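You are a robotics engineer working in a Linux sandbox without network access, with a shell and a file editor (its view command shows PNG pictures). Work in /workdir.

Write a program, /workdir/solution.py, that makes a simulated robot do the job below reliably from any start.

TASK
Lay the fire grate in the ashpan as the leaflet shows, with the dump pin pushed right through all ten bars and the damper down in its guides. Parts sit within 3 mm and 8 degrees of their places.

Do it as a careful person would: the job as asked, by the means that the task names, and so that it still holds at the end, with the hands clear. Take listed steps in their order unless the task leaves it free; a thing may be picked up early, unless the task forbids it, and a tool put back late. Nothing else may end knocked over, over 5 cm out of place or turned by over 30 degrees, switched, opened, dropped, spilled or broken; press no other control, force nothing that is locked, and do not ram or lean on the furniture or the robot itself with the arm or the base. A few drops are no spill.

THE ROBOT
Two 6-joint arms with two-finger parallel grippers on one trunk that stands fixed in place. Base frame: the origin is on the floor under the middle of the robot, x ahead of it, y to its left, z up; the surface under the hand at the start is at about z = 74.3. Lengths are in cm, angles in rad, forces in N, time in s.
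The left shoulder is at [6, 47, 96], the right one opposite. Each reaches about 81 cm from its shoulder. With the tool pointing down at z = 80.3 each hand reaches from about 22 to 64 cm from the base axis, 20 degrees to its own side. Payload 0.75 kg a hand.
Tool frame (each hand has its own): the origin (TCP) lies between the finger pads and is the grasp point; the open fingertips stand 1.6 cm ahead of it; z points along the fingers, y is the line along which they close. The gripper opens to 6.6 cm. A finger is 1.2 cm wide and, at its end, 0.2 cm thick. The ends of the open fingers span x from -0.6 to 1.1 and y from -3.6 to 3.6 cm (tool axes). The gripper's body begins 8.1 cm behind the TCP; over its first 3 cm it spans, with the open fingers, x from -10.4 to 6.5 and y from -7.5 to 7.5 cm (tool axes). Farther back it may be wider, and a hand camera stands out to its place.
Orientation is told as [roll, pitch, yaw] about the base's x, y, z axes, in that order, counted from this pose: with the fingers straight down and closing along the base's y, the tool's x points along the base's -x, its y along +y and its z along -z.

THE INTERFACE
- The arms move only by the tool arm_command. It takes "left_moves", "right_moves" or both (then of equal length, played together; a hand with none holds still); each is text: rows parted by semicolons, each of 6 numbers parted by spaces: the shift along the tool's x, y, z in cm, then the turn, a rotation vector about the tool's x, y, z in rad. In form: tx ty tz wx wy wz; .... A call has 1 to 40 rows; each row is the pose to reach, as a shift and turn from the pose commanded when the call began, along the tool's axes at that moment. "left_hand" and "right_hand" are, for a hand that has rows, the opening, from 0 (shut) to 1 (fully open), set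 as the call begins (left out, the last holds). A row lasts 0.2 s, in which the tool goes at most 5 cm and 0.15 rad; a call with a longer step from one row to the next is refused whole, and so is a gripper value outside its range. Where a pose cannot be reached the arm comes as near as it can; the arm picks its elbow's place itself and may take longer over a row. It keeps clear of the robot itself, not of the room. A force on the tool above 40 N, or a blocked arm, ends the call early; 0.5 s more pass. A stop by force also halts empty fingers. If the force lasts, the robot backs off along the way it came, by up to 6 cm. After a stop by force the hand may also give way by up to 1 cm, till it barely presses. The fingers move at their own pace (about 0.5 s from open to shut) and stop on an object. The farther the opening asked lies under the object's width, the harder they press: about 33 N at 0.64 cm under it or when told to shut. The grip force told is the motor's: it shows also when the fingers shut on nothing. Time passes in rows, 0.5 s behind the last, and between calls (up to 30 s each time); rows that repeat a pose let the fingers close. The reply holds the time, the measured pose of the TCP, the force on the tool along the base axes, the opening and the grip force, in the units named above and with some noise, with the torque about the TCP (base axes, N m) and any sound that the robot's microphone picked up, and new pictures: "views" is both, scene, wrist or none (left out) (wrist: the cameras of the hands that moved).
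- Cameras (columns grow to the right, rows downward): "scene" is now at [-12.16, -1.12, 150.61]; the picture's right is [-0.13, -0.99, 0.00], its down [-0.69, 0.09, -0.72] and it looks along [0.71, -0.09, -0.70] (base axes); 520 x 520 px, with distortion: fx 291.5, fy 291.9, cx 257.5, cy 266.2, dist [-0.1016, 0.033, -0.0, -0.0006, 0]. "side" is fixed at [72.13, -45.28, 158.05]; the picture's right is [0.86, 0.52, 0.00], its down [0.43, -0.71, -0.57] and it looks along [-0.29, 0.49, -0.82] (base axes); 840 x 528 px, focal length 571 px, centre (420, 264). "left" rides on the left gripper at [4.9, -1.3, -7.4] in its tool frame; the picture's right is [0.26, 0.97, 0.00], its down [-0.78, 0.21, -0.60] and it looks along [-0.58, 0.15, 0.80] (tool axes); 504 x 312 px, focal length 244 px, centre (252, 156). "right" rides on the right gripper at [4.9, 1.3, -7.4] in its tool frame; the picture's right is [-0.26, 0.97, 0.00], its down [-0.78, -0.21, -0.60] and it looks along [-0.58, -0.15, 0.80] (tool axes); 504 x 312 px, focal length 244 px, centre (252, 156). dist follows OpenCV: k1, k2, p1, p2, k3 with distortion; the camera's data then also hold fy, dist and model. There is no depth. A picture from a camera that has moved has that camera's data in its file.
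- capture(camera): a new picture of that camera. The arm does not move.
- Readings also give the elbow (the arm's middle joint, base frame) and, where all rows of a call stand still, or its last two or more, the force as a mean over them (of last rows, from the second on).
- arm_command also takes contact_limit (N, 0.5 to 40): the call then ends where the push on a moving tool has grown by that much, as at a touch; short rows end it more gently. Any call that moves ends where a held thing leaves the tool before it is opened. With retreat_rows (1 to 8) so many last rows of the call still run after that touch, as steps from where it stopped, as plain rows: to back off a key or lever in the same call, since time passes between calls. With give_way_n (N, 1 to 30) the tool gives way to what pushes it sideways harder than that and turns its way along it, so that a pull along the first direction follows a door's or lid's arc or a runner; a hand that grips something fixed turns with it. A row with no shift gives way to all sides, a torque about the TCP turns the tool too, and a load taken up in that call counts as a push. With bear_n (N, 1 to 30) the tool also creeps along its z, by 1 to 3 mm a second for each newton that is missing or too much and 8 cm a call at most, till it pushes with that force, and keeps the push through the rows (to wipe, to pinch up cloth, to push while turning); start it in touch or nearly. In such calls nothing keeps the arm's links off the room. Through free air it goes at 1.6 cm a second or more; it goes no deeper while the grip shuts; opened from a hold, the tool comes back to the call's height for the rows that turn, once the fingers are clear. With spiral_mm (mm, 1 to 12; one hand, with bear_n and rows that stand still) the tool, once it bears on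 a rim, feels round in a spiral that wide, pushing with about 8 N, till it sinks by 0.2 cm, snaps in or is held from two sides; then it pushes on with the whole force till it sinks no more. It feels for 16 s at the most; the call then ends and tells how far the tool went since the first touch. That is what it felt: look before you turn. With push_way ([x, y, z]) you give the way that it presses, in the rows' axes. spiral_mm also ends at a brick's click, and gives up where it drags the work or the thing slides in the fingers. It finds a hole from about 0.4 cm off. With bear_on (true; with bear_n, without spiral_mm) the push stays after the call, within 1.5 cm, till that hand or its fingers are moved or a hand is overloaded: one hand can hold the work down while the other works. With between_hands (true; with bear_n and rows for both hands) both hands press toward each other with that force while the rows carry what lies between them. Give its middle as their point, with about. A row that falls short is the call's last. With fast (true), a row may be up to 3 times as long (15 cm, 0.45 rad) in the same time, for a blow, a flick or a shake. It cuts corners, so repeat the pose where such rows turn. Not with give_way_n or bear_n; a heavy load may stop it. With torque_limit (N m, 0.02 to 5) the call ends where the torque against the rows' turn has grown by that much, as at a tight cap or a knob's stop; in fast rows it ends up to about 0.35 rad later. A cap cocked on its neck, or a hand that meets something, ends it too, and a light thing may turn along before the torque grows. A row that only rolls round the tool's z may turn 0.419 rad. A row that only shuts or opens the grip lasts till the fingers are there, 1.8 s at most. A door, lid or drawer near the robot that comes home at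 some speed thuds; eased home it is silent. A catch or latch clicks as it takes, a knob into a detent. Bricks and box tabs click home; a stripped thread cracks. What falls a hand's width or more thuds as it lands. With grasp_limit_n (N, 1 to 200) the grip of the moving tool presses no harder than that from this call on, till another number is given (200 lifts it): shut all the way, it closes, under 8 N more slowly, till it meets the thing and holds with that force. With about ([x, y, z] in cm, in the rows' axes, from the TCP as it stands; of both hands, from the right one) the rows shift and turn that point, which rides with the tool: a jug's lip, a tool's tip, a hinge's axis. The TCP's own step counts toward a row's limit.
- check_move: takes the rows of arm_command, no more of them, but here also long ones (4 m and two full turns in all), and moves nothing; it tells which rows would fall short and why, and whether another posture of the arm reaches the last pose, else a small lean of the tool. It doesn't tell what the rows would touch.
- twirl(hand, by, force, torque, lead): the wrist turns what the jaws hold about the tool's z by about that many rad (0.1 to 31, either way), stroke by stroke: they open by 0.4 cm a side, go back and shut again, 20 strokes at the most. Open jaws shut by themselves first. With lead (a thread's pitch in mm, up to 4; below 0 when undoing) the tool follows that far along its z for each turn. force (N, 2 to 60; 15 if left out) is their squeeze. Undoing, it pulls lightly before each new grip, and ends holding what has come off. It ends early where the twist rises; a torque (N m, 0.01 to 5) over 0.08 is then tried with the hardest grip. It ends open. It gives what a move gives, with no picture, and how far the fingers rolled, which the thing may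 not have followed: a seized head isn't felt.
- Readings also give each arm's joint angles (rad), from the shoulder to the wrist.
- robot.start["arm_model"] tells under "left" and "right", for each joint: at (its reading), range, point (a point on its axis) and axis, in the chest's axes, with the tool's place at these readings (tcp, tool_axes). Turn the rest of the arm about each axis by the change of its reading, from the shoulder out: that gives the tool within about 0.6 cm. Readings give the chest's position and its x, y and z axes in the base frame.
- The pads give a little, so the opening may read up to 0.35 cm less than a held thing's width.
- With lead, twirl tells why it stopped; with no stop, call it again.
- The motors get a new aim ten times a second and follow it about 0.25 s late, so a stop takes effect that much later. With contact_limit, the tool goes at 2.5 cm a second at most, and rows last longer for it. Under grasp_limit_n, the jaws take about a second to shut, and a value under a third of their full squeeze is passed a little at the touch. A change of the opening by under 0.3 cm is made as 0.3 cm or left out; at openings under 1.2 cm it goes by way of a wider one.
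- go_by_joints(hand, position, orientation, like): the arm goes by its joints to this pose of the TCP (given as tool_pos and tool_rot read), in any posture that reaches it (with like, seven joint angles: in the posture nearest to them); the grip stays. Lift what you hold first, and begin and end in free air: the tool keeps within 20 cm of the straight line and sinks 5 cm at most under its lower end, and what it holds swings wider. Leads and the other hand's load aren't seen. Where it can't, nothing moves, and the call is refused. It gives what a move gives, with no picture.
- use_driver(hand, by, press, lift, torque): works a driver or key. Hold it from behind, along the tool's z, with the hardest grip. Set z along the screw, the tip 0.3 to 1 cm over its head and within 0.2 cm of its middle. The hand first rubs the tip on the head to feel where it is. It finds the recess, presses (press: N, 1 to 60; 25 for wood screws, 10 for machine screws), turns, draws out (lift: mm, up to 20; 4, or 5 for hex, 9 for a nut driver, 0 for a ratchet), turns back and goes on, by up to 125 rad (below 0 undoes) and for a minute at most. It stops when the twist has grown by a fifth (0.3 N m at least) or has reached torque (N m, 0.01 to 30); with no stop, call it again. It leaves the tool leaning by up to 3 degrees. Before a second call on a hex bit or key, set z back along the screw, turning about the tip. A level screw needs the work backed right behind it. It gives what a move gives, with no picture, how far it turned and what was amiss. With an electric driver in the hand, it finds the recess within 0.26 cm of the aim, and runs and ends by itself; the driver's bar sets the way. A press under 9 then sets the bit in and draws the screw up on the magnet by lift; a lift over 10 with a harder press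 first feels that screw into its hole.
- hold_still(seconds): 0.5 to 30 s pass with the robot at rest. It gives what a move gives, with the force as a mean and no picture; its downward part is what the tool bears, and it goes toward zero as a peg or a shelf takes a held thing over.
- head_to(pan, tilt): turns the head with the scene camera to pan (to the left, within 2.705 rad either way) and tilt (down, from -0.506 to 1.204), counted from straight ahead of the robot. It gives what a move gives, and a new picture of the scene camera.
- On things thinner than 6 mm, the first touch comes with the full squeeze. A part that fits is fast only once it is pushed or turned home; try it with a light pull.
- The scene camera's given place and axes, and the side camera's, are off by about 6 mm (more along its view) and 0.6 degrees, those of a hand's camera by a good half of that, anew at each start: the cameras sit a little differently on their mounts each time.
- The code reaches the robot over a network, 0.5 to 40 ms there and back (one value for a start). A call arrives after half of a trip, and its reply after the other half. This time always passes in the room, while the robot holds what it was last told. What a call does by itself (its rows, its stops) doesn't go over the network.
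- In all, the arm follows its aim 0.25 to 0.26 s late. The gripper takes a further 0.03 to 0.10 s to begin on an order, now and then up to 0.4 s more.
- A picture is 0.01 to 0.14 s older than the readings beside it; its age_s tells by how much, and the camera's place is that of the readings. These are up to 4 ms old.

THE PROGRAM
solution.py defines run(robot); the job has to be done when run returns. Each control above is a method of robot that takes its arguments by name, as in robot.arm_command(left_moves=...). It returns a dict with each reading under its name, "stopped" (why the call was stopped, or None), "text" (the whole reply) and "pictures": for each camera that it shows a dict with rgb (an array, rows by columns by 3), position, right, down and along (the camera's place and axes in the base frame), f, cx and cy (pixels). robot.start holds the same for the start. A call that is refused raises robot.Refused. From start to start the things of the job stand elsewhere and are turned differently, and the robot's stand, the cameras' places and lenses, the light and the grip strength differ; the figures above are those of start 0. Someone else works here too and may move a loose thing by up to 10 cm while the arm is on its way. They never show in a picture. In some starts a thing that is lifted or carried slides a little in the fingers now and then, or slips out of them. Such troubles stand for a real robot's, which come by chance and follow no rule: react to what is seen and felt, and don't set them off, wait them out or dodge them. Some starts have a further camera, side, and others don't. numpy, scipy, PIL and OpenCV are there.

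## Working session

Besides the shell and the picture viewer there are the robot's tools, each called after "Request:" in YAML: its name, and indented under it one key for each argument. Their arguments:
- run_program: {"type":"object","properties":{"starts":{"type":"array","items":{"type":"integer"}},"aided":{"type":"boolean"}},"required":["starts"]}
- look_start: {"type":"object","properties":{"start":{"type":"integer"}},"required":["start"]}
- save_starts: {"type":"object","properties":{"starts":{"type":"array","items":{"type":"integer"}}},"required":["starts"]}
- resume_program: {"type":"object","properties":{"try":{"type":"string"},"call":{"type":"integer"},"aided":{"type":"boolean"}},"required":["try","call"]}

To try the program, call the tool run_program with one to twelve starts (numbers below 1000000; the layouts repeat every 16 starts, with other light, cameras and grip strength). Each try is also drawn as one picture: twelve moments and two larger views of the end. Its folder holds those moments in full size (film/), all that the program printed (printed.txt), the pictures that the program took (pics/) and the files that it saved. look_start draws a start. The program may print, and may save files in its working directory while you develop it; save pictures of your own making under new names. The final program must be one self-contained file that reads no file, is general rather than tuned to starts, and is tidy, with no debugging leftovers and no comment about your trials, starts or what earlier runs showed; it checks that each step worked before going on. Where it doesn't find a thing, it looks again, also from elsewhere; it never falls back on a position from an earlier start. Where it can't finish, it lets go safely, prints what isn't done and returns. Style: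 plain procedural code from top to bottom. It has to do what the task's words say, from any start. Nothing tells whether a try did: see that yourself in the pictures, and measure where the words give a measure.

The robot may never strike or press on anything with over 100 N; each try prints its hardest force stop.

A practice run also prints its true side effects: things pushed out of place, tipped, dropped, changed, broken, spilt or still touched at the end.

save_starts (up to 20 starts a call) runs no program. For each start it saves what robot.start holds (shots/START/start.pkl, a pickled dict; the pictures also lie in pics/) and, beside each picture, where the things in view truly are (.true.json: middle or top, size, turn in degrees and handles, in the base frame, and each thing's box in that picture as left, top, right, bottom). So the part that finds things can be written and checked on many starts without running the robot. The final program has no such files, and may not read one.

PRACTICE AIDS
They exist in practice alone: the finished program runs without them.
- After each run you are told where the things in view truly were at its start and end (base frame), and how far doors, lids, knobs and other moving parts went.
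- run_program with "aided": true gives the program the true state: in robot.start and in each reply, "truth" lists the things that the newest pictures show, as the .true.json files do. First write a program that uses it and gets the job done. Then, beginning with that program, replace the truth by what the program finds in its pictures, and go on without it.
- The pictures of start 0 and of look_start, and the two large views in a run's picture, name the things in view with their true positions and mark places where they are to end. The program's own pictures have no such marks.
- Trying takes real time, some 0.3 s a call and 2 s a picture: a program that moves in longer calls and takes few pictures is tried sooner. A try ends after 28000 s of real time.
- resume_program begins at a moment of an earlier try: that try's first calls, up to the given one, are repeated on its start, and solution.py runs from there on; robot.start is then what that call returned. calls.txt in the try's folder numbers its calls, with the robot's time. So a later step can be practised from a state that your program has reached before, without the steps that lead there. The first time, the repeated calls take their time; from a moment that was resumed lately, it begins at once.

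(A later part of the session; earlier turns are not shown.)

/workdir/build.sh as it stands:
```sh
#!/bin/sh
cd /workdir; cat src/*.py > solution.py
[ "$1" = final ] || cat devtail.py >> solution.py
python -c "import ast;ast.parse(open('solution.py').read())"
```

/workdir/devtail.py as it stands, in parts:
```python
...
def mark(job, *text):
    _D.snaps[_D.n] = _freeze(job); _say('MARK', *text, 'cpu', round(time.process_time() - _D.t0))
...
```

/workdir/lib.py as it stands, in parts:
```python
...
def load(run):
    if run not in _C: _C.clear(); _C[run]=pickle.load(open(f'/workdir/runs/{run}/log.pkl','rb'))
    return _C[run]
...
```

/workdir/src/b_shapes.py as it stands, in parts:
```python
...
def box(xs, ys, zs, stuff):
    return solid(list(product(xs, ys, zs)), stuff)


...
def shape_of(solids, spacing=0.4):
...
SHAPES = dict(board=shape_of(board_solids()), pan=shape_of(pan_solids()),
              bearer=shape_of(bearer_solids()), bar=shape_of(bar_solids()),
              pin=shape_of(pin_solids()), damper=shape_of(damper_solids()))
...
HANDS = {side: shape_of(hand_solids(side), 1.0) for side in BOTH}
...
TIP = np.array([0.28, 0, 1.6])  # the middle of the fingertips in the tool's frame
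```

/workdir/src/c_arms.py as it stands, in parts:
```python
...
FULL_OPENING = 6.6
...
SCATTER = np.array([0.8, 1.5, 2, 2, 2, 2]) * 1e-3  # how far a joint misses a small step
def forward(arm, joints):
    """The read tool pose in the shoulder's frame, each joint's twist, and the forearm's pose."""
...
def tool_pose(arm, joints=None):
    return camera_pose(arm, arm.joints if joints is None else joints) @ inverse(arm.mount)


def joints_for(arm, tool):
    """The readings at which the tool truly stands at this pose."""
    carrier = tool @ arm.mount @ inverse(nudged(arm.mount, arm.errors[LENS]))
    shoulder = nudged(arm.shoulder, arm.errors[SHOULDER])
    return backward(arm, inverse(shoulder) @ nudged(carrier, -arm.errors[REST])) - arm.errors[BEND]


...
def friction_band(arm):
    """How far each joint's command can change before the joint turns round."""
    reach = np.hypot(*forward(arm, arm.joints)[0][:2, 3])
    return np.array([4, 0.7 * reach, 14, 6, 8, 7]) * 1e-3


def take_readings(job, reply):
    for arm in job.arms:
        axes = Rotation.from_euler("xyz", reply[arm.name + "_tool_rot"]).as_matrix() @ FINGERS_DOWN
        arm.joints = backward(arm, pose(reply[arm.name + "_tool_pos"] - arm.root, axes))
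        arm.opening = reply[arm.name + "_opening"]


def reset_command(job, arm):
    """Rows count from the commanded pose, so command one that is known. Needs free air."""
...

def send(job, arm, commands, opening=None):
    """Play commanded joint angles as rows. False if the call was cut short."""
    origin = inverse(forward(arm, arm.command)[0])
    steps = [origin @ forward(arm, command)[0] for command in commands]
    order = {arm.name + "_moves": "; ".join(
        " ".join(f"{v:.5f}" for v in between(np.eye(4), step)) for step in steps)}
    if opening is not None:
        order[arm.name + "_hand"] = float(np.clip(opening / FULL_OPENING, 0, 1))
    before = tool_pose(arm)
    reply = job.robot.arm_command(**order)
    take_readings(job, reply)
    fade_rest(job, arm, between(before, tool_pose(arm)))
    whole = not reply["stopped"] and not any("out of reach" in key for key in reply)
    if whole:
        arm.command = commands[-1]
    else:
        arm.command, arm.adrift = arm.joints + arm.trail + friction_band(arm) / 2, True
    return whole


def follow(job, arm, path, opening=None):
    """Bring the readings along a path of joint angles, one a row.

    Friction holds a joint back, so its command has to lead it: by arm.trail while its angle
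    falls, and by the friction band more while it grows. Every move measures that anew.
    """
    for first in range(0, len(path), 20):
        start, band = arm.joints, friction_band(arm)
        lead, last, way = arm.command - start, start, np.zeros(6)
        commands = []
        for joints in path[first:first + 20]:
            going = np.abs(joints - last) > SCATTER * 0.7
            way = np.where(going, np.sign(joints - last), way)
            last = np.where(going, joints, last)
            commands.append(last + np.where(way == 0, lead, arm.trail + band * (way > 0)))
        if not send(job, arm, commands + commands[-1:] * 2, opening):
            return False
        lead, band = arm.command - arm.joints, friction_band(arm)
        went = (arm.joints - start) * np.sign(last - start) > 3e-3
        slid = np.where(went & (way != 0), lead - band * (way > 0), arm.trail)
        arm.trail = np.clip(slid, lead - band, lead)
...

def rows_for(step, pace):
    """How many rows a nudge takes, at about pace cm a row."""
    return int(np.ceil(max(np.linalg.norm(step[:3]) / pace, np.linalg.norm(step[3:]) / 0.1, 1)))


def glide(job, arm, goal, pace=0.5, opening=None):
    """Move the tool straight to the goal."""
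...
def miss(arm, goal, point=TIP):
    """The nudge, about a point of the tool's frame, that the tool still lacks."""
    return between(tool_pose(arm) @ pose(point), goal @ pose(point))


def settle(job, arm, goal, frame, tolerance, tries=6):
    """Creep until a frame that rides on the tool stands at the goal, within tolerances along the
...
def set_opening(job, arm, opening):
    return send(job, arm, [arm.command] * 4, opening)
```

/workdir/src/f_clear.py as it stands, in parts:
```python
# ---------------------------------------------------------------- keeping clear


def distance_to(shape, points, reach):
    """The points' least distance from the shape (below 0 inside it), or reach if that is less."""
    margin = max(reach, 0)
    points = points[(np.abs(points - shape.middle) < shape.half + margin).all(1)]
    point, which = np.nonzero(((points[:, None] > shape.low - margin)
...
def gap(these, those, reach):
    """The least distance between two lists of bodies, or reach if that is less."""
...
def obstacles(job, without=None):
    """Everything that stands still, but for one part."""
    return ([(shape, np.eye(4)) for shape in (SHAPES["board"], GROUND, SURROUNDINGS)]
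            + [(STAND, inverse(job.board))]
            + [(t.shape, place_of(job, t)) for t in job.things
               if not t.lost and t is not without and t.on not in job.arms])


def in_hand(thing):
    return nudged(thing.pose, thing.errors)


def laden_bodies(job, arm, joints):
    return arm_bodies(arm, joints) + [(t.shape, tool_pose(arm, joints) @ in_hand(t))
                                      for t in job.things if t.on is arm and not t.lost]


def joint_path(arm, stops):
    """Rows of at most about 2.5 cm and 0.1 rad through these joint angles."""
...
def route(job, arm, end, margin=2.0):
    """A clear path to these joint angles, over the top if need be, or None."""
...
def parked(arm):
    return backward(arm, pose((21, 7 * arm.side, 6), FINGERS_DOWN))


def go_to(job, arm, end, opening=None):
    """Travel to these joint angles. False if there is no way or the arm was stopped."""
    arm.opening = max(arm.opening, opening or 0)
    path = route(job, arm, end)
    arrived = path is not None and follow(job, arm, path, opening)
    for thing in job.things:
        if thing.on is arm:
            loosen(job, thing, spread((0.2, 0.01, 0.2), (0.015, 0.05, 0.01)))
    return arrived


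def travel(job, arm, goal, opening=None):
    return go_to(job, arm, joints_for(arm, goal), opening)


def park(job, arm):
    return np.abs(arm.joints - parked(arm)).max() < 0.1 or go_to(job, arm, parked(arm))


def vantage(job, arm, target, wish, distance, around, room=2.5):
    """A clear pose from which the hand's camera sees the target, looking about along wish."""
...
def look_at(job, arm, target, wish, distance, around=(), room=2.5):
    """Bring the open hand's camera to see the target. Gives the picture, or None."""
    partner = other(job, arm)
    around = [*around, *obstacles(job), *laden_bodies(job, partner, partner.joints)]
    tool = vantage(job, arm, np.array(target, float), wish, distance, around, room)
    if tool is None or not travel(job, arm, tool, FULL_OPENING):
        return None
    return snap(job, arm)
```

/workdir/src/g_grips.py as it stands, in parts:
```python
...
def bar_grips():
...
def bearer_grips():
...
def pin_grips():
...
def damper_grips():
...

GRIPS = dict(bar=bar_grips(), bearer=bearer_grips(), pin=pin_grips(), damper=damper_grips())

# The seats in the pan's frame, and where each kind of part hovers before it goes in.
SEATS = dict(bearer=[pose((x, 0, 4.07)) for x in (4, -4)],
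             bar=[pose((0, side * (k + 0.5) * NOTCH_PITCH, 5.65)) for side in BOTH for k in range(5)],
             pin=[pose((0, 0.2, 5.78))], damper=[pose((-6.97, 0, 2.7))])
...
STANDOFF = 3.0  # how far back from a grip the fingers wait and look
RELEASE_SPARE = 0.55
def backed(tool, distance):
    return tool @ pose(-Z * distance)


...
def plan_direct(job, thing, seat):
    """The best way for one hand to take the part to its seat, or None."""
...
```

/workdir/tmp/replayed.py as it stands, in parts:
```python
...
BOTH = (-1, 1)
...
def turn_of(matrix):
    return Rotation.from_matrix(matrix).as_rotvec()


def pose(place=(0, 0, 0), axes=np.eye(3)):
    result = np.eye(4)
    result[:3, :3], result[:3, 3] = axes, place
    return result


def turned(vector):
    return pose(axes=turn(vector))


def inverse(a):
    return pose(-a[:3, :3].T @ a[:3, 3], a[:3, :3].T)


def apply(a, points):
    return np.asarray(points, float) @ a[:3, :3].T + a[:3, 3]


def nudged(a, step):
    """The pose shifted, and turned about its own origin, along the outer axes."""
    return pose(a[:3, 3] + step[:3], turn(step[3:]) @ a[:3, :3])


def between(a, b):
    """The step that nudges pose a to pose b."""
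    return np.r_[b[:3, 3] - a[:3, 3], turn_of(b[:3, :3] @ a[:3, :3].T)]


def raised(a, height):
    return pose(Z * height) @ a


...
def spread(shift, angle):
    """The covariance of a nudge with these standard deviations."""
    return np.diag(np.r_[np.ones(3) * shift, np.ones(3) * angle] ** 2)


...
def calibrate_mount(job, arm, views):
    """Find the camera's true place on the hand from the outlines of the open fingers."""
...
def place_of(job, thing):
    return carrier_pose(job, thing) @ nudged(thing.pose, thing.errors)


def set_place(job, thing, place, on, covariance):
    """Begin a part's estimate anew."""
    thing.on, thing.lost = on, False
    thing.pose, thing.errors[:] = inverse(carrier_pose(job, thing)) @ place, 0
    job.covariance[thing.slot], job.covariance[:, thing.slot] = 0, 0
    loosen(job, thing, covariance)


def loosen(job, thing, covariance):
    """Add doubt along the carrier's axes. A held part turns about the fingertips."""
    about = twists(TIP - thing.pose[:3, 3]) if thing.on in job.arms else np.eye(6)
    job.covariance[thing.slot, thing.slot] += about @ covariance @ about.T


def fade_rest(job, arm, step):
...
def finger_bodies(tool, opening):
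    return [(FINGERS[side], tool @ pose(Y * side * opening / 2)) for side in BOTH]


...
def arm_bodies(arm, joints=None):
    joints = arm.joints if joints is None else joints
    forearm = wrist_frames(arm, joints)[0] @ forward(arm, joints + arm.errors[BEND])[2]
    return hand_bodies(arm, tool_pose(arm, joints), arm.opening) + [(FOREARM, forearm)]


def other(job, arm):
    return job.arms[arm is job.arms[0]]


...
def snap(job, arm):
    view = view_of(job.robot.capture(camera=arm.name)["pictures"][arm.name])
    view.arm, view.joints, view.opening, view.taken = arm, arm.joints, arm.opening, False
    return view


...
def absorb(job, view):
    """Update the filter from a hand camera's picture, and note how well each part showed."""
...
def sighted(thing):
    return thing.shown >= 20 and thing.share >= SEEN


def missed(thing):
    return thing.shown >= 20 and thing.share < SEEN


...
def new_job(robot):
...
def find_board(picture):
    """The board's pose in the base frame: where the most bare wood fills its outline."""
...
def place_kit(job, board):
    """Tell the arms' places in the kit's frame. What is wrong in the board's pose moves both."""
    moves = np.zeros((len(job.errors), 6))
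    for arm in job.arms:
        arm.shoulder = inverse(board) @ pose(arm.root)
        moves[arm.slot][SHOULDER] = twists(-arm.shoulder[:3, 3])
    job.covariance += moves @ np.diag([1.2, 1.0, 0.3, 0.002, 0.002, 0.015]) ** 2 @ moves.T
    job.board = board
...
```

View /workdir/tmp/m.png

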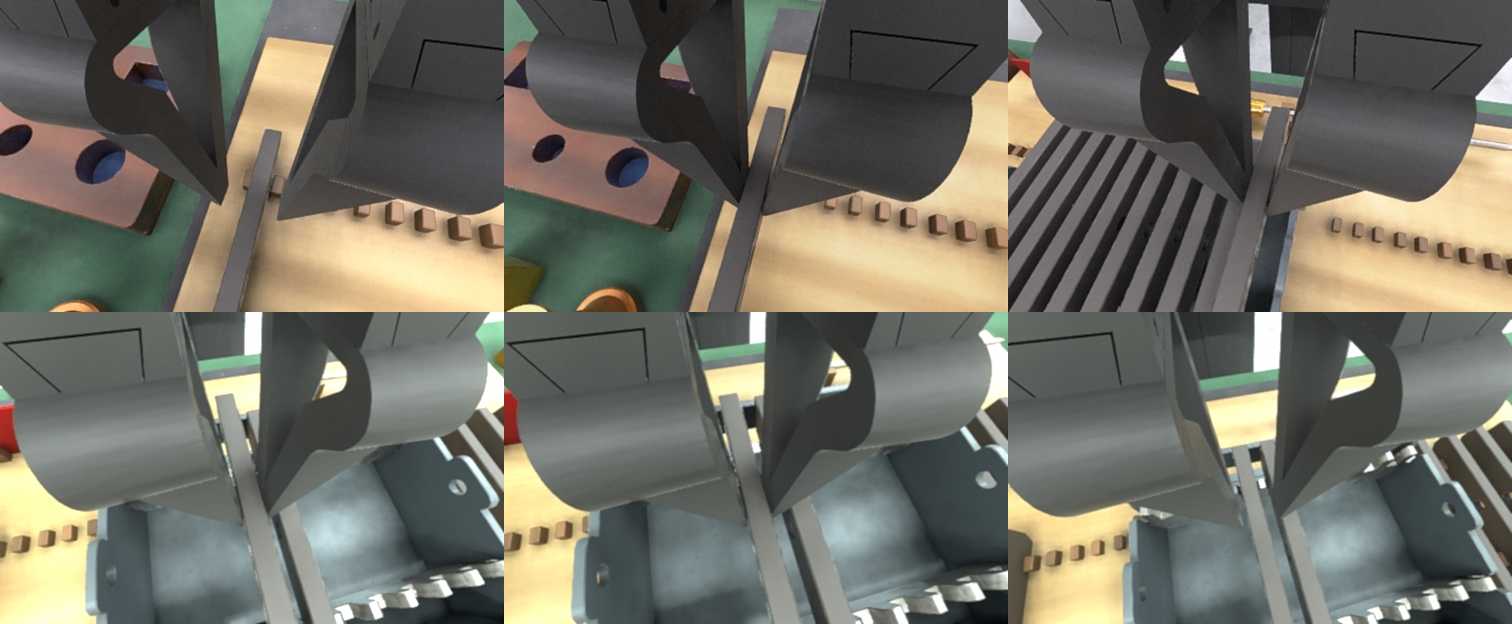

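```bash
cd /workdir && python - <<'E'
import pickle,cv2,numpy as np
ims=[]
for run,n,h in (('011_start10',207,'left'),('011_start13',41,'right')):
    L=pickle.load(open(f'/workdir/runs/{run}/log.pkl','rb'))['log']
    for i in range(n-5,n+5):
        e=L[i]; r=e['r']; kw=e['kw']
        print(i,e['name'],r['t'],r[h+'_tool_pos'],r[h+'_tool_rot'],r[h+'_opening'],r[h+'_wrist_force'],kw.get(h+'_hand'),len(kw.get(h+'_moves','').split(';')),kw.get(h+'_moves','').split(';')[-1])
    ids=[i for i,e in enumerate(L) if e['name']=='capture' and i<n][-2:]+[i for i,e in enumerate(L) if e['name']=='capture' and i>n][:1]
    for i in ids:
        p=list(L[i]['r']['pictures'].values())[0]; ims.append(cv2.imdecode(p['rgb'],1)[::-1,::-1,::-1])
    print(ids); print(L[n]['r']['text'][:1500])
cv2.imwrite('/workdir/tmp/m.png',np.vstack([np.hstack(ims[:3]),np.hstack(ims[3:])]))
E
```

```text
202 arm_command 357.4 [44.77, -4.35, 84.38] [-0.138, -0.335, 0.07] 0.82 [3.0, -4.3, 2.0] None 3  0.00869 -0.41123 -0.04294 0.01585 -0.00710 0.00289
203 arm_command 358.5 [44.58, -4.36, 85.01] [-0.132, -0.328, 0.074] 0.82 [-17.7, 27.8, -2.1] None 3  -0.05686 -0.03752 -0.58724 -0.00509 0.00932 0.00164
204 arm_command 359.7 [44.48, -4.46, 85.09] [-0.14, -0.312, 0.068] 0.82 [-13.1, 17.6, -1.8] None 3  -0.14931 0.17546 0.11525 0.00592 0.01552 -0.00018
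205 arm_command 360.8 [44.63, -4.21, 84.53] [-0.131, -0.307, 0.065] 0.82 [-19.3, 29.3, -1.5] None 3  0.02083 0.32216 0.57161 -0.00886 0.00427 0.00154Traceback (most recent call last):
  File "<stdin>", line 7, in <module>
KeyError: 't'
```

View /workdir/tmp/m.png

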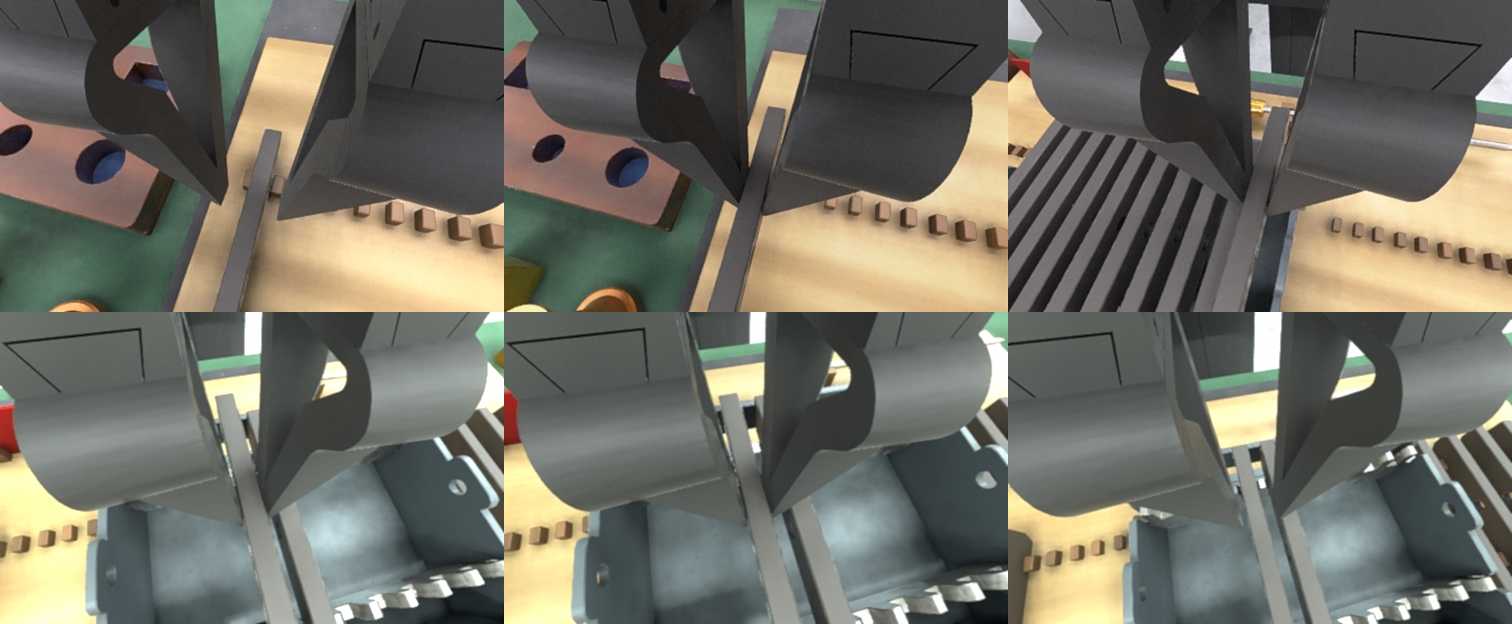

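```bash
cd /workdir && python - <<'E'
import pickle,cv2,numpy as np
for run,n,h in (('011_start10',207,'left'),('011_start13',41,'right')):
    L=pickle.load(open(f'/workdir/runs/{run}/log.pkl','rb'))['log']
    for i in range(n-6,n+5):
        e=L[i]; r=e['r']; kw=e['kw']
        if e['name']=='capture': print(i,'capture'); continue
        print(i,e['name'],r['t'],r[h+'_tool_pos'],r[h+'_tool_rot'],r[h+'_opening'],r[h+'_wrist_force'],kw.get(h+'_hand'),len(kw.get(h+'_moves','').split(';')),kw.get(h+'_moves','').split(';')[-1])
    print(L[n]['r']['left_joint angles'],L[n]['r']['right_joint angles'])
    F=np.array([[np.linalg.norm(e['r'][k+'_wrist_force']) for k in('left','right')] for e in L if 't' in e['r']])
    print(np.sort(F.max(1))[::-1][:20].round())
E
```

```text
201 arm_command 356.2 [44.75, -4.06, 84.49] [-0.127, -0.326, 0.072] 0.82 [-6.1, 8.9, 1.1] None 3  0.35706 0.10303 -0.10178 -0.01761 -0.00176 0.00286
202 arm_command 357.4 [44.77, -4.35, 84.38] [-0.138, -0.335, 0.07] 0.82 [3.0, -4.3, 2.0] None 3  0.00869 -0.41123 -0.04294 0.01585 -0.00710 0.00289
203 arm_command 358.5 [44.58, -4.36, 85.01] [-0.132, -0.328, 0.074] 0.82 [-17.7, 27.8, -2.1] None 3  -0.05686 -0.03752 -0.58724 -0.00509 0.00932 0.00164
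204 arm_command 359.7 [44.48, -4.46, 85.09] [-0.14, -0.312, 0.068] 0.82 [-13.1, 17.6, -1.8] None 3  -0.14931 0.17546 0.11525 0.00592 0.01552 -0.00018
205 arm_command 360.8 [44.63, -4.21, 84.53] [-0.131, -0.307, 0.065] 0.82 [-19.3, 29.3, -1.5] None 3  0.02083 0.32216 0.57161 -0.00886 0.00427 0.00154
206 capture
207 arm_command 362.5 [44.63, -4.18, 84.02] [-0.147, -0.313, 0.07] 0.82 [-18.3, 28.2, -1.0] None 4  -0.83258 -0.57459 -1.58786 0.04648 -0.03428 -0.01595
208 capture
209 arm_command 364.4 [44.67, -4.25, 84.07] [-0.145, -0.314, 0.064] 1.52 [-14.7, 23.4, -0.4] 0.2378787878787879 4  0.00000 0.00000 0.00000 0.00000 0.00000 0.00000
210 arm_command 366.3 [43.78, -3.86, 85.73] [-0.126, -0.304, 0.059] 1.52 [19.5, -29.2, -2.8] None 7  -0.30103 -0.39099 -4.13355 0.01017 -0.00516 0.00195
211 capture
[0.984, 1.025, 0.0, 0.67, -0.211, 1.169, 1.086] [0.325, -0.48, 0.0, 2.142, -0.002, 1.454, 0.321]
[36. 35. 35. 35. 35. 35. 35. 34. 34. 34. 34. 33. 33. 33. 32. 32. 31. 31.
 30. 30.]
35 capture
36 arm_command 78.3 [49.98, -1.45, 88.49] [0.019, -0.471, -0.026] 4.04 [2.5, 2.8, 4.1] None 14  6.31537 13.31775 -6.12592 0.00276 0.10094 0.00834
37 capture
38 arm_command 80.7 [49.99, -1.79, 85.31] [-0.023, -0.461, 0.002] 4.04 [-7.1, -9.2, 0.2] None 8  1.47762 -0.47198 2.56875 0.03031 0.00645 -0.02428
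39 arm_command 81.8 [50.04, -1.72, 85.6] [-0.02, -0.462, -0.002] 4.04 [5.6, 5.4, -10.8] None 3  -1.72286 0.43267 -3.03323 -0.04030 -0.03305 0.02387
40 arm_command 82.9 [49.81, -1.51, 85.99] [-0.016, -0.466, -0.002] 4.04 [7.2, 8.8, -9.8] None 3  -0.09472 0.16771 -0.39150 -0.00580 -0.00359 0.00300
41 arm_command 84.2 [49.93, -1.39, 86.26] [-0.005, -0.475, -0.009] 4.04 [0.1, -0.2, -0.4] None 3  -0.16390 -0.02905 -0.00069 0.00145 -0.00820 0.00107
42 capture
43 arm_command 86.8 [49.87, -1.57, 82.73] [-0.014, -0.464, 0.0] 4.04 [-2.2, -1.5, 8.1] None 9  2.41870 -0.56635 4.41465 0.02075 0.02603 -0.00816
44 capture
45 arm_command 89.6 [49.85, -1.55, 82.71] [-0.012, -0.463, -0.002] 4.72 [1.4, 1.9, 0.4] 0.7257575757575758 4  0.00000 0.00000 0.00000 0.00000 0.00000 0.00000
[0.323, -0.469, 0.0, 2.154, 0.0, 1.447, 0.321] [0.922, 0.951, 0.0, 0.773, -0.414, 1.159, 1.049]
[31. 31. 30. 28. 27. 24. 24. 23. 22. 21. 21. 21. 21. 20. 20. 20. 20. 19.
 18. 17.]
```

```bash
cd /workdir && python - <<'E'
import pickle,numpy as np,glob
R=[]
for f in glob.glob('runs/0[01][0-9]_*/log.pkl'):
    D=pickle.load(open(f,'rb')); L=D['log'] if isinstance(D,dict) else D
    for e in L:
        r=e.get('r',{})
        if 't' in r:
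            for h in('left','right'): R.append((r[h+'_joint angles'][3]-0.197,np.linalg.norm(r[h+'_wrist_force'])))
            if r.get('stopped'): print(f,r['stopped'][:150],r['left_joint angles'][3],r['right_joint angles'][3])
R=np.array(R)
for a in np.arange(0.2,2.2,0.1):
    k=(R[:,0]>a)&(R[:,0]<=a+0.1)
    if k.any(): print(round(a,1),k.sum(),np.percentile(R[k,1],[50,90,100]).round())
E
```

```text
runs/009_start13/log.pkl stopped in row 3 (right hand): the held thing left the tool; the commanded pose is now the measured one 2.15 1.082
runs/011_start13/log.pkl stopped in row 3 (right hand): the force on the tool passed its limit at 40 N (the readings are from after the stop); the commanded pose is now the me 2.154 0.773
runs/011_start10/log.pkl stopped in row 4 (left hand): the force on the tool passed its limit at 40 N (the readings are from after the stop); the commanded pose is now the mea 0.67 2.142
0.3 1 [35. 35. 35.]
0.4 18 [27. 35. 35.]
0.5 14 [29. 34. 36.]
0.6 45 [23. 33. 36.]
0.7 83 [20. 30. 33.]
0.8 232 [14. 27. 32.]
0.9 95 [21. 27. 31.]
1.0 173 [13. 22. 26.]
1.1 286 [15. 22. 25.]
1.2 65 [18. 21. 24.]
1.3 103 [16. 20. 27.]
1.4 47 [16. 19. 20.]
1.5 158 [12. 17. 19.]
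1.6 55 [12. 18. 19.]
1.7 245 [ 9. 15. 18.]
1.8 244 [ 5. 14. 18.]
1.9 1431 [ 2. 10. 16.]
```

```bash
cd /workdir && python - <<'E'
s=open('src/c_arms.py').read()
a=s.index('def send(job'); b=s.index('def rows_for')
s=s[:a]+'''def send(job, arm, commands, opening=None):
    """Play commanded joint angles as rows. Gives why the call was cut short, or None."""
    origin, rows = inverse(forward(arm, arm.command)[0]), []
    for last, command in zip([arm.command] + commands, commands):
        count = rows_for(0.8 * between(forward(arm, last)[0], forward(arm, command)[0]), 3.0)
        rows += [between(np.eye(4), origin @ forward(arm, joints)[0])
                 for joints in np.linspace(last, command, count + 1)[1:]]
    order = {arm.name + "_moves": "; ".join(" ".join(f"{v:.5f}" for v in row) for row in rows)}
    if opening is not None:
        order[arm.name + "_hand"] = float(np.clip(opening / FULL_OPENING, 0, 1))
    before = tool_pose(arm)
    reply = job.robot.arm_command(**order)
    take_readings(job, reply)
    fade_rest(job, arm, between(before, tool_pose(arm)))
    stop = reply["stopped"] or next((key for key in reply if "out of reach" in key), None)
    if stop:
        arm.command, arm.adrift = arm.joints + arm.trail + friction_band(arm) / 2, True
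    else:
        arm.command = commands[-1]
    return stop


def follow(job, arm, path, opening=None):
    """Bring the readings along a path of joint angles, one a row. False if the arm was stopped.

    Friction holds a joint back, so its command has to lead it: by arm.trail while its angle
    falls, and by the friction band more while it grows. Every move measures that anew. In a
    stretched arm friction alone can read as the force limit, so there the move goes on.
    """
    stops = 0
    while len(path):
        start, band = arm.joints, friction_band(arm)
        lead, last, way = arm.command - start, start, np.zeros(6)
        commands = []
        for joints in path[:20]:
            going = np.abs(joints - last) > SCATTER * 0.7
            way = np.where(going, np.sign(joints - last), way)
            last = np.where(going, joints, last)
            commands.append(last + np.where(way == 0, lead, arm.trail + band * (way > 0)))
        stop = send(job, arm, commands + commands[-1:] * 2, opening)
        if stop:
            stops += 1
            if "force" not in stop or arm.joints[2] > 1.4 or stops > 3:
                return False
            path = path[np.linalg.norm(path[:20] - arm.joints, axis=1).argmin():]
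            continue
        lead, band = arm.command - arm.joints, friction_band(arm)
        went = (arm.joints - start) * np.sign(last - start) > 3e-3
        slid = np.where(went & (way != 0), lead - band * (way > 0), arm.trail)
        arm.trail, path = np.clip(slid, lead - band, lead), path[20:]
    return True


'''+s[b:]
s=s.replace("""    return send(job, arm, [arm.command] * 4, opening)""","""    for _ in range(3):
        if not send(job, arm, [arm.command] * 4, opening):
            break""")
open('src/c_arms.py','w').write(s)

s=open('src/b_shapes.py').read()
s=s.replace("3.35","3.45")
open('src/b_shapes.py','w').write(s)

s=open('src/g_grips.py').read()
s=s.replace("5.65)) for","5.77)) for")
s=s.replace("""GRIPS = dict(bar=bar_grips(), bearer=bearer_grips(), pin=pin_grips(), damper=damper_grips())
""","""def possible(kind, grips):
    \"\"\"The grips in which the open hand is clear of the part itself.\"\"\"
    return [grip for grip in grips if gap(
        finger_bodies(grip.tool, grip.opening) + [(HANDS[side], grip.tool) for side in BOTH],
        [(SHAPES[kind], np.eye(4))], 0.1) >= 0.1]


GRIPS = {kind: possible(kind, grips) for kind, grips in dict(
    bar=bar_grips(), bearer=bearer_grips(), pin=pin_grips(), damper=damper_grips()).items()}
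""")
open('src/g_grips.py','w').write(s)

s=open('src/f_clear.py').read()
s=s.replace('''    arm.opening = max(arm.opening, opening or 0)
    path = route(job, arm, end)
''','''    partner = other(job, arm)
    arm.opening = max(arm.opening, opening or 0)
    if load_of(job, partner) is None and gap(laden_bodies(job, arm, end), arm_bodies(partner), 2) < 2:
        park(job, partner)
    path = route(job, arm, end)
''')
s=s.replace('''def laden_bodies(job, arm, joints):
    return arm_bodies(arm, joints) + [(t.shape, tool_pose(arm, joints) @ in_hand(t))
                                      for t in job.things if t.on is arm and not t.lost]
''','''def load_of(job, arm):
    return next((thing for thing in job.things if thing.on is arm), None)


def laden_bodies(job, arm, joints):
    load = load_of(job, arm)
    return arm_bodies(arm, joints) + (
        [(load.shape, tool_pose(arm, joints) @ in_hand(load))] if load else [])
''')
s=s.replace('''    for thing in job.things:
        if thing.on is arm:
            loosen(job, thing, spread((0.2, 0.01, 0.2), (0.015, 0.05, 0.01)))
    return arrived
''','''    if load_of(job, arm):
        loosen(job, load_of(job, arm), CARRIED)
    return arrived
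''')
s=s.replace('''# ---------------------------------------------------------------- keeping clear

''','''

# ---------------------------------------------------------------- keeping clear

CARRIED = spread((0.3, 0.01, 0.3), (0.015, 0.05, 0.01))  # how a part may slide between the pads

''')
open('src/f_clear.py','w').write(s)
E
cat > src/h_skills.py <<'E'


# ---------------------------------------------------------------- handling

UNKNOWN_ROOM = [(shape_of([box((-20, 20), (-32, 32), (-2, 6.5), "unknown")], 2.0), np.eye(4))]
ON_THE_BOARD = spread((0.3, 0.3, 0.05), (0.01, 0.01, 0.03))
SLIPPED = spread((0.6, 0.03, 0.6), (0.08, 0.25, 0.03))


def survey(job, arm):
    """Look at the hand's half of the board from several sides, and learn the arm's errors."""
    side = arm.side
    views = [look_at(job, arm, target, wish, distance, UNKNOWN_ROOM, 3.0) for target, wish, distance in (
        ((-5, -14 * side, 1), (0.6, 0, -0.8), 30), ((-11, -10 * side, 1), (-0.1, 0.6 * side, -0.8), 24),
        ((0, -4 * side, 3), (0.2, 0.7 * side, -0.7), 24), ((7, -16 * side, 1), (0.7, 0, -0.7), 25),
        ((-3, -20 * side, 1), (0.4, 0.4 * side, -0.8), 23))]
    views = [view for view in views if view]
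    if len(views) < 2 or not any(calibrate_mount(job, arm, views) > 0.85 for _ in range(3)):
        return []
    now, doubt = arm.joints, job.covariance.copy()
    for _ in range(2):
        job.covariance = doubt.copy()
        for view in views:
            arm.joints = view.joints
            fade_rest(job, arm, np.ones(6))
            absorb(job, view)
    arm.joints = now
    return [view for view in views if view.taken]


def spot(job, eyes, thing, doubt):
    """Look for a part near where it should be, once more with this much more doubt if need be."""
    views = [snap(job, arm) for arm in eyes]
    for extra in (0 * doubt, doubt):
        loosen(job, thing, extra)
        counts = []
        for view in views:
            absorb(job, view)
            counts.append((thing.shown, thing.shown * thing.share))
        thing.shown, met = np.sum(counts, 0)
        thing.share = met / max(thing.shown, 1)
        if not missed(thing):
            break
    return sighted(thing)


def grasp(job, arm, thing, grip):
    """Close the hand on the part. False, with the hand backed off, if it isn't there."""
    def goal(back):
        return backed(place_of(job, thing) @ grip.tool, back)

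    if not travel(job, arm, goal(STANDOFF), grip.opening):
        return False
    for back in (1.4, 0):
        spot(job, [arm], thing, ON_THE_BOARD)
        if missed(thing):
            glide(job, arm, backed(tool_pose(arm), 2))
            return False
        glide(job, arm, goal(back))
        settle(job, arm, goal(back) @ pose(TIP), pose(TIP),
               (0.12 + 0.1 * back, 0.12, 0.12 + 0.2 * back, 0.03, 0.05, 0.02))
    set_opening(job, arm, 0)
    ideal = inverse(grip.tool) @ pose(apply(grip.tool, TIP))
    found = inverse(tool_pose(arm)) @ place_of(job, thing) @ pose(apply(grip.tool, TIP))
    arm.grip = grip
    if not gripping(arm):
        set_opening(job, arm, grip.opening)
        glide(job, arm, backed(tool_pose(arm), STANDOFF))
        return False
    held = nudged(ideal, between(ideal, found) * (1, 0, 1, 0, 1, 0)) @ pose(-apply(grip.tool, TIP))
    set_place(job, thing, tool_pose(arm) @ held, arm, spread((0.12, 0.04, 0.12), (0.04, 0.04, 0.02)))
    return True


def gripping(arm):
    return max(arm.grip.width - 0.45, 0.08) < arm.opening < arm.grip.width + 0.3


def holding(job, eyes, thing):
    """Whether the part is still in its hand. Its place there is measured anew."""
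    if gripping(thing.on):
        spot(job, eyes, thing, SLIPPED)
    return gripping(thing.on) and not missed(thing)


def lift(job, arm, thing):
    glide(job, arm, raised(tool_pose(arm), 4), 0.6)
    loosen(job, thing, CARRIED)
    return holding(job, [arm], thing)


def steer(job, thing, goal, tolerance=None, point=(0, 0, 0)):
    """Bring the held part to the goal, and a point of it within the tolerances, if any."""
    arm, held = thing.on, in_hand(thing)
    if glide(job, arm, goal @ inverse(held)) and tolerance is not None:
        settle(job, arm, goal @ pose(point), held @ pose(point), tolerance)


def post_watcher(job, arm, target, wish, tools):
    """Bring the free hand's camera to watch the other at work. Gives the cameras to use."""
    watcher = other(job, arm)
    around = obstacles(job) + [body for tool in [*tools, tool_pose(arm)]
                               for body in laden_bodies(job, arm, joints_for(arm, tool))]
    for distance in (27, 32, 38):
        post = vantage(job, watcher, np.array(target, float), wish, distance, around, 3.5)
        if post is not None:
            there = np.abs(miss(watcher, post)).max() < 0.5 and watcher.opening > 6
            if there or travel(job, watcher, post, FULL_OPENING):
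                return [watcher, arm]
    park(job, watcher)
    return [arm]


def let_go(job, thing, place, on):
    """Open the hand a little and back it off. The part is then expected at this place."""
    arm = thing.on
    set_opening(job, arm, max(arm.opening + 0.2 + RELEASE_SPARE, 1.3))
    set_place(job, thing, place, on, spread(0.12, 0.02))
    glide(job, arm, backed(tool_pose(arm), STANDOFF), 0.6)


# Where a part stops on its way down, from its seat, and how well it is aimed there.
STATIONS = dict(
    bearer=[(5.0 * Z, None), (3.3 * Z, (0.07, 0.15, 0.2, 0.02, 0.04, 0.01))],
    bar=[(3.2 * Z, None), (1.9 * Z, (0.15, 0.1, 0.2, 0.04, 0.025, 0.02))],
    damper=[(4.8 * Z - X, None), (4.5 * Z - 0.35 * X, (0.15, 0.1, 0.2, 0.015, 0.03, 0.008))])


def lower_in(job, thing, seat, release):
    """Set a held bearer, bar or damper down into its seat. False if it is still to be done."""
    def goal(shift):
        return place_of(job, job.pan) @ seat @ pose(shift, release[:3, :3])

    def height():
        return between(goal(release[:3, 3]), place_of(job, thing))[2]

    arm, stations = thing.on, STATIONS[thing.kind]
    tools = [goal(shift) @ inverse(in_hand(thing)) for shift in (stations[0][0] + 3 * Z, 0 * Z)]
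    front = thing.kind == "damper"
    eyes = post_watcher(job, arm, apply(place_of(job, job.pan), (-7, 0, 5) if front else (0, 0, 6)),
                        (0.35 if front else 0.1, -0.8 * arm.side, -0.6), tools)
    if not travel(job, arm, goal(stations[0][0]) @ inverse(in_hand(thing))):
        return False
    for _ in range(3):
        for _ in range(3):
            if not holding(job, eyes, thing):
                return False
            shift, tolerance = stations[1]
            lack = between(place_of(job, thing), goal(shift))
            if np.all(np.abs(lack) < 1.5 * np.array(tolerance)):
                break
            steer(job, thing, goal(shift), tolerance)
        if front:
            steer(job, thing, goal(4.3 * Z + 0.15 * X) @ turned(-0.04 * Y))
            steer(job, thing, goal(2.9 * Z + 0.1 * X) @ turned(-0.03 * Y))
            holding(job, eyes, thing)
        steer(job, thing, goal(release[:3, 3]))
        if 0.2 < height() < 0.5:
            steer(job, thing, goal(release[:3, 3]))
        if not holding(job, eyes, thing):
            return False
        if height() < 0.5:
            let_go(job, thing, place_of(job, job.pan) @ seat @ turned(Z * turn_of(release[:3, :3])[2]), job.pan)
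            return spot(job, eyes, thing, spread(0.5, 0.1))
        glide(job, arm, raised(tool_pose(arm), stations[0][0][2] - height() - release[2, 3]))
        loosen(job, thing, CARRIED)
    return False


def push_pin(job, thing, seat, release):
    """Push the held pin through the pan's walls and the bars. False if it is still to be done."""
    def goal(short):
        return place_of(job, job.pan) @ seat @ pose(-Y * short, release[:3, :3])

    arm, point, knob = thing.on, 10.9 * Y, -10 * Y
    tools = [goal(short) @ inverse(in_hand(thing)) for short in (22, 10, 0)]
    eyes = post_watcher(job, arm, apply(place_of(job, job.pan), (0, -13, 6)), (0.3, -0.6, -0.7), tools)
    if not travel(job, arm, goal(22) @ inverse(in_hand(thing))):
        return False
    for short in (21.3, 20.6, 20.6):
        if not holding(job, eyes, thing):
            return False
        steer(job, thing, goal(short), (0.08, 0.2, 0.08, 0.012, 1, 0.012), point)
    holding(job, eyes, thing)
    held = in_hand(thing)
    for short in [*np.arange(19, 0.5, -1.66), 0]:
        glide(job, arm, goal(short) @ inverse(held), 0.4)
        holding(job, eyes, thing)
        print(short, between(goal(short) @ pose(knob), place_of(job, thing) @ pose(knob)))
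    let_go(job, thing, goal(0), job.pan)
    return spot(job, eyes, thing, spread(0.5, 0.02))
E
cat > src/z_run.py <<'E'


def do_part(job, thing, seat):
    plan = plan_direct(job, thing, seat)
    if abs(other(job, plan.arm).opening) < 6:
        park(job, other(job, plan.arm))
    ok = grasp(job, plan.arm, thing, plan.grip) and lift(job, plan.arm, thing)
    mark(job, thing.name, "lifted")
    ok = ok and (push_pin if thing.kind == "pin" else lower_in)(job, thing, seat, plan.release)
    print(thing.name, ok, round(plan.cost, 1), between(seat, in_hand(thing)))
    mark(job, thing.name, ok)
    return thing.on is job.pan


def run(robot):
    job = new_job(robot)
    place_kit(job, find_board(robot.head_to(pan=0, tilt=0.9)["pictures"]["scene"]))
    for arm in job.arms:
        reset_command(job, arm)
    for arm in job.arms:
        follow(job, arm, joint_path(arm, [arm.joints, parked(arm)]), FULL_OPENING)
    for arm in job.arms:
        print(arm.name, len(survey(job, arm)))
        park(job, arm)
    mark(job, "surveyed")
    for kind in ("bearer", "bar", "pin", "damper"):
        things = [t for t in job.things if t.kind == kind]
        if kind == "bearer" and job.board[1, 3] > 0:
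            things.reverse()
        for thing, seat in zip(things, SEATS[kind]):
            if not do_part(job, thing, seat):
                return
    for arm in job.arms:
        park(job, arm)
E
./build.sh; time python -c "
from lib import *
print({k:len(v) for k,v in GRIPS.items()}, len(bar_grips()),len(bearer_grips()),len(pin_grips()),len(damper_grips()))"
```

```text
{'bar': 364, 'bearer': 320, 'pin': 384, 'damper': 417} 364 386 384 464
real	0m0.990s
user	0m1.042s
sys	0m0.060s
```

Request:
run_program:
  starts: [10,13]
  aided: true

```text
start 10: the program ran to its end; ended at 168 s after 104 calls; force stops 0; side effects: none; picture: runs/012_start10/film.png
truly, at the start (base frame, cm): notched bearer middle [58.5, 8.5, 77.4], turned -90.0 degrees; notched bearer middle [58.5, -18.5, 77.4], turned -90.0 degrees; fire bar middle [46.0, 7.8, 76.7], turned -90.0 degrees; fire bar middle [46.0, 10.7, 76.7], turned -90.0 degrees; fire bar middle [46.0, 13.6, 76.7], turned -90.0 degrees; fire bar middle [46.0, 16.5, 76.7], turned -90.0 degrees; fire bar middle [46.0, 19.4, 76.7], turned -90.0 degrees; fire bar middle [46.0, -17.8, 76.7], turned -90.0 degrees; fire bar middle [46.0, -20.7, 76.7], turned -90.0 degrees; fire bar middle [46.0, -23.6, 76.7], turned -90.0 degrees; fire bar middle [46.0, -26.5, 76.7], turned -90.0 degrees; fire bar middle [46.0, -29.4, 76.7], turned -90.0 degrees; damper middle [33.4, -20.0, 77.7], turned -90.0 degrees; dump pin middle [33.4, 8.5, 77.2], turned 0.0 degrees; ashpan middle [45.6, -5.0, 79.0], turned -90.0 degrees; grate kit board middle [46.0, -5.0, 75.9], turned -90.0 degrees
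truly, at the end (base frame, cm): notched bearer middle [42.0, -4.9, 79.6], turned -90.0 degrees; notched bearer middle [50.0, -5.0, 79.6], turned -90.0 degrees; fire bar middle [46.0, 7.8, 76.7], turned -90.0 degrees; fire bar middle [46.0, 10.7, 76.7], turned -90.0 degrees; fire bar middle [46.0, 13.6, 76.7], turned -90.0 degrees; fire bar middle [46.0, 16.5, 76.7], turned -90.0 degrees; fire bar middle [46.0, 19.4, 76.7], turned -90.0 degrees; fire bar middle [46.0, -17.8, 76.7], turned -90.0 degrees; fire bar middle [46.0, -20.7, 76.7], turned -90.0 degrees; fire bar middle [46.0, -23.6, 76.7], turned -90.0 degrees; fire bar middle [46.0, -26.5, 76.7], turned -90.0 degrees; fire bar middle [46.0, -29.4, 76.7], turned -90.0 degrees; damper middle [33.4, -20.0, 77.6], turned -90.0 degrees; dump pin middle [33.4, 8.5, 77.2], turned 0.0 degrees; ashpan middle [45.6, -5.0, 79.0], turned -90.0 degrees; grate kit board middle [46.0, -5.0, 75.9], turned -90.0 degrees
right 5
left 5
bearer 1 True 0.3 [ 0.001 -0.036  0.007  0.002  0.    -0.   ]
bearer 2 True 0.9 [-0.033  0.028  0.028  0.    -0.003  0.   ]
bar 3 False 1.8 [ -0.054 -11.986  -4.584  -0.003   0.001  -0.001]

start 13: the program ran to its end; ended at 149 s after 81 calls; force stops 0; side effects: none; picture: runs/012_start13/film.png
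truly, at the start (base frame, cm): notched bearer middle [58.5, 13.5, 77.4], turned -90.0 degrees; notched bearer middle [58.5, -13.5, 77.4], turned -90.0 degrees; fire bar middle [46.0, 12.8, 76.7], turned -90.0 degrees; fire bar middle [46.0, 15.7, 76.7], turned -90.0 degrees; fire bar middle [46.0, 18.6, 76.7], turned -90.0 degrees; fire bar middle [46.0, 21.5, 76.7], turned -90.0 degrees; fire bar middle [46.0, 24.4, 76.7], turned -90.0 degrees; fire bar middle [46.0, -12.8, 76.7], turned -90.0 degrees; fire bar middle [46.0, -15.7, 76.7], turned -90.0 degrees; fire bar middle [46.0, -18.6, 76.7], turned -90.0 degrees; fire bar middle [46.0, -21.5, 76.7], turned -90.0 degrees; fire bar middle [46.0, -24.4, 76.7], turned -90.0 degrees; damper middle [33.4, -15.0, 77.7], turned -90.0 degrees; dump pin middle [33.4, 13.5, 77.2], turned 0.0 degrees; ashpan middle [45.6, 0.0, 79.0], turned -90.0 degrees; grate kit board middle [46.0, 0.0, 75.9], turned -90.0 degrees
truly, at the end (base frame, cm): notched bearer middle [42.0, 0.0, 79.6], turned -90.0 degrees; notched bearer middle [50.0, 0.0, 79.6], turned -90.0 degrees; fire bar middle [46.0, 12.8, 76.7], turned -90.0 degrees; fire bar middle [46.0, 15.7, 76.7], turned -90.0 degrees; fire bar middle [46.0, 18.6, 76.7], turned -90.0 degrees; fire bar middle [46.0, 21.5, 76.7], turned -90.0 degrees; fire bar middle [46.0, 24.4, 76.7], turned -90.0 degrees; fire bar middle [46.0, -12.8, 76.7], turned -90.0 degrees; fire bar middle [46.0, -15.7, 76.7], turned -90.0 degrees; fire bar middle [46.0, -18.6, 76.7], turned -90.0 degrees; fire bar middle [46.0, -21.5, 76.7], turned -90.0 degrees; fire bar middle [46.0, -24.4, 76.7], turned -90.0 degrees; damper middle [33.4, -15.0, 77.7], turned -90.0 degrees; dump pin middle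 [33.4, 13.5, 77.2], turned 0.0 degrees; ashpan middle [45.6, 0.0, 79.0], turned -90.0 degrees; grate kit board middle [46.0, 0.0, 75.9], turned -90.0 degrees
right 5
left 5
bearer 1 True 0.9 [-0.002 -0.019  0.021  0.001 -0.006  0.   ]
bearer 2 True 0.5 [-0.029  0.047  0.014 -0.001 -0.002 -0.   ]
bar 3 False 1.9 [ -0.02  -11.983  -4.596  -0.002   0.003   0.   ]
```

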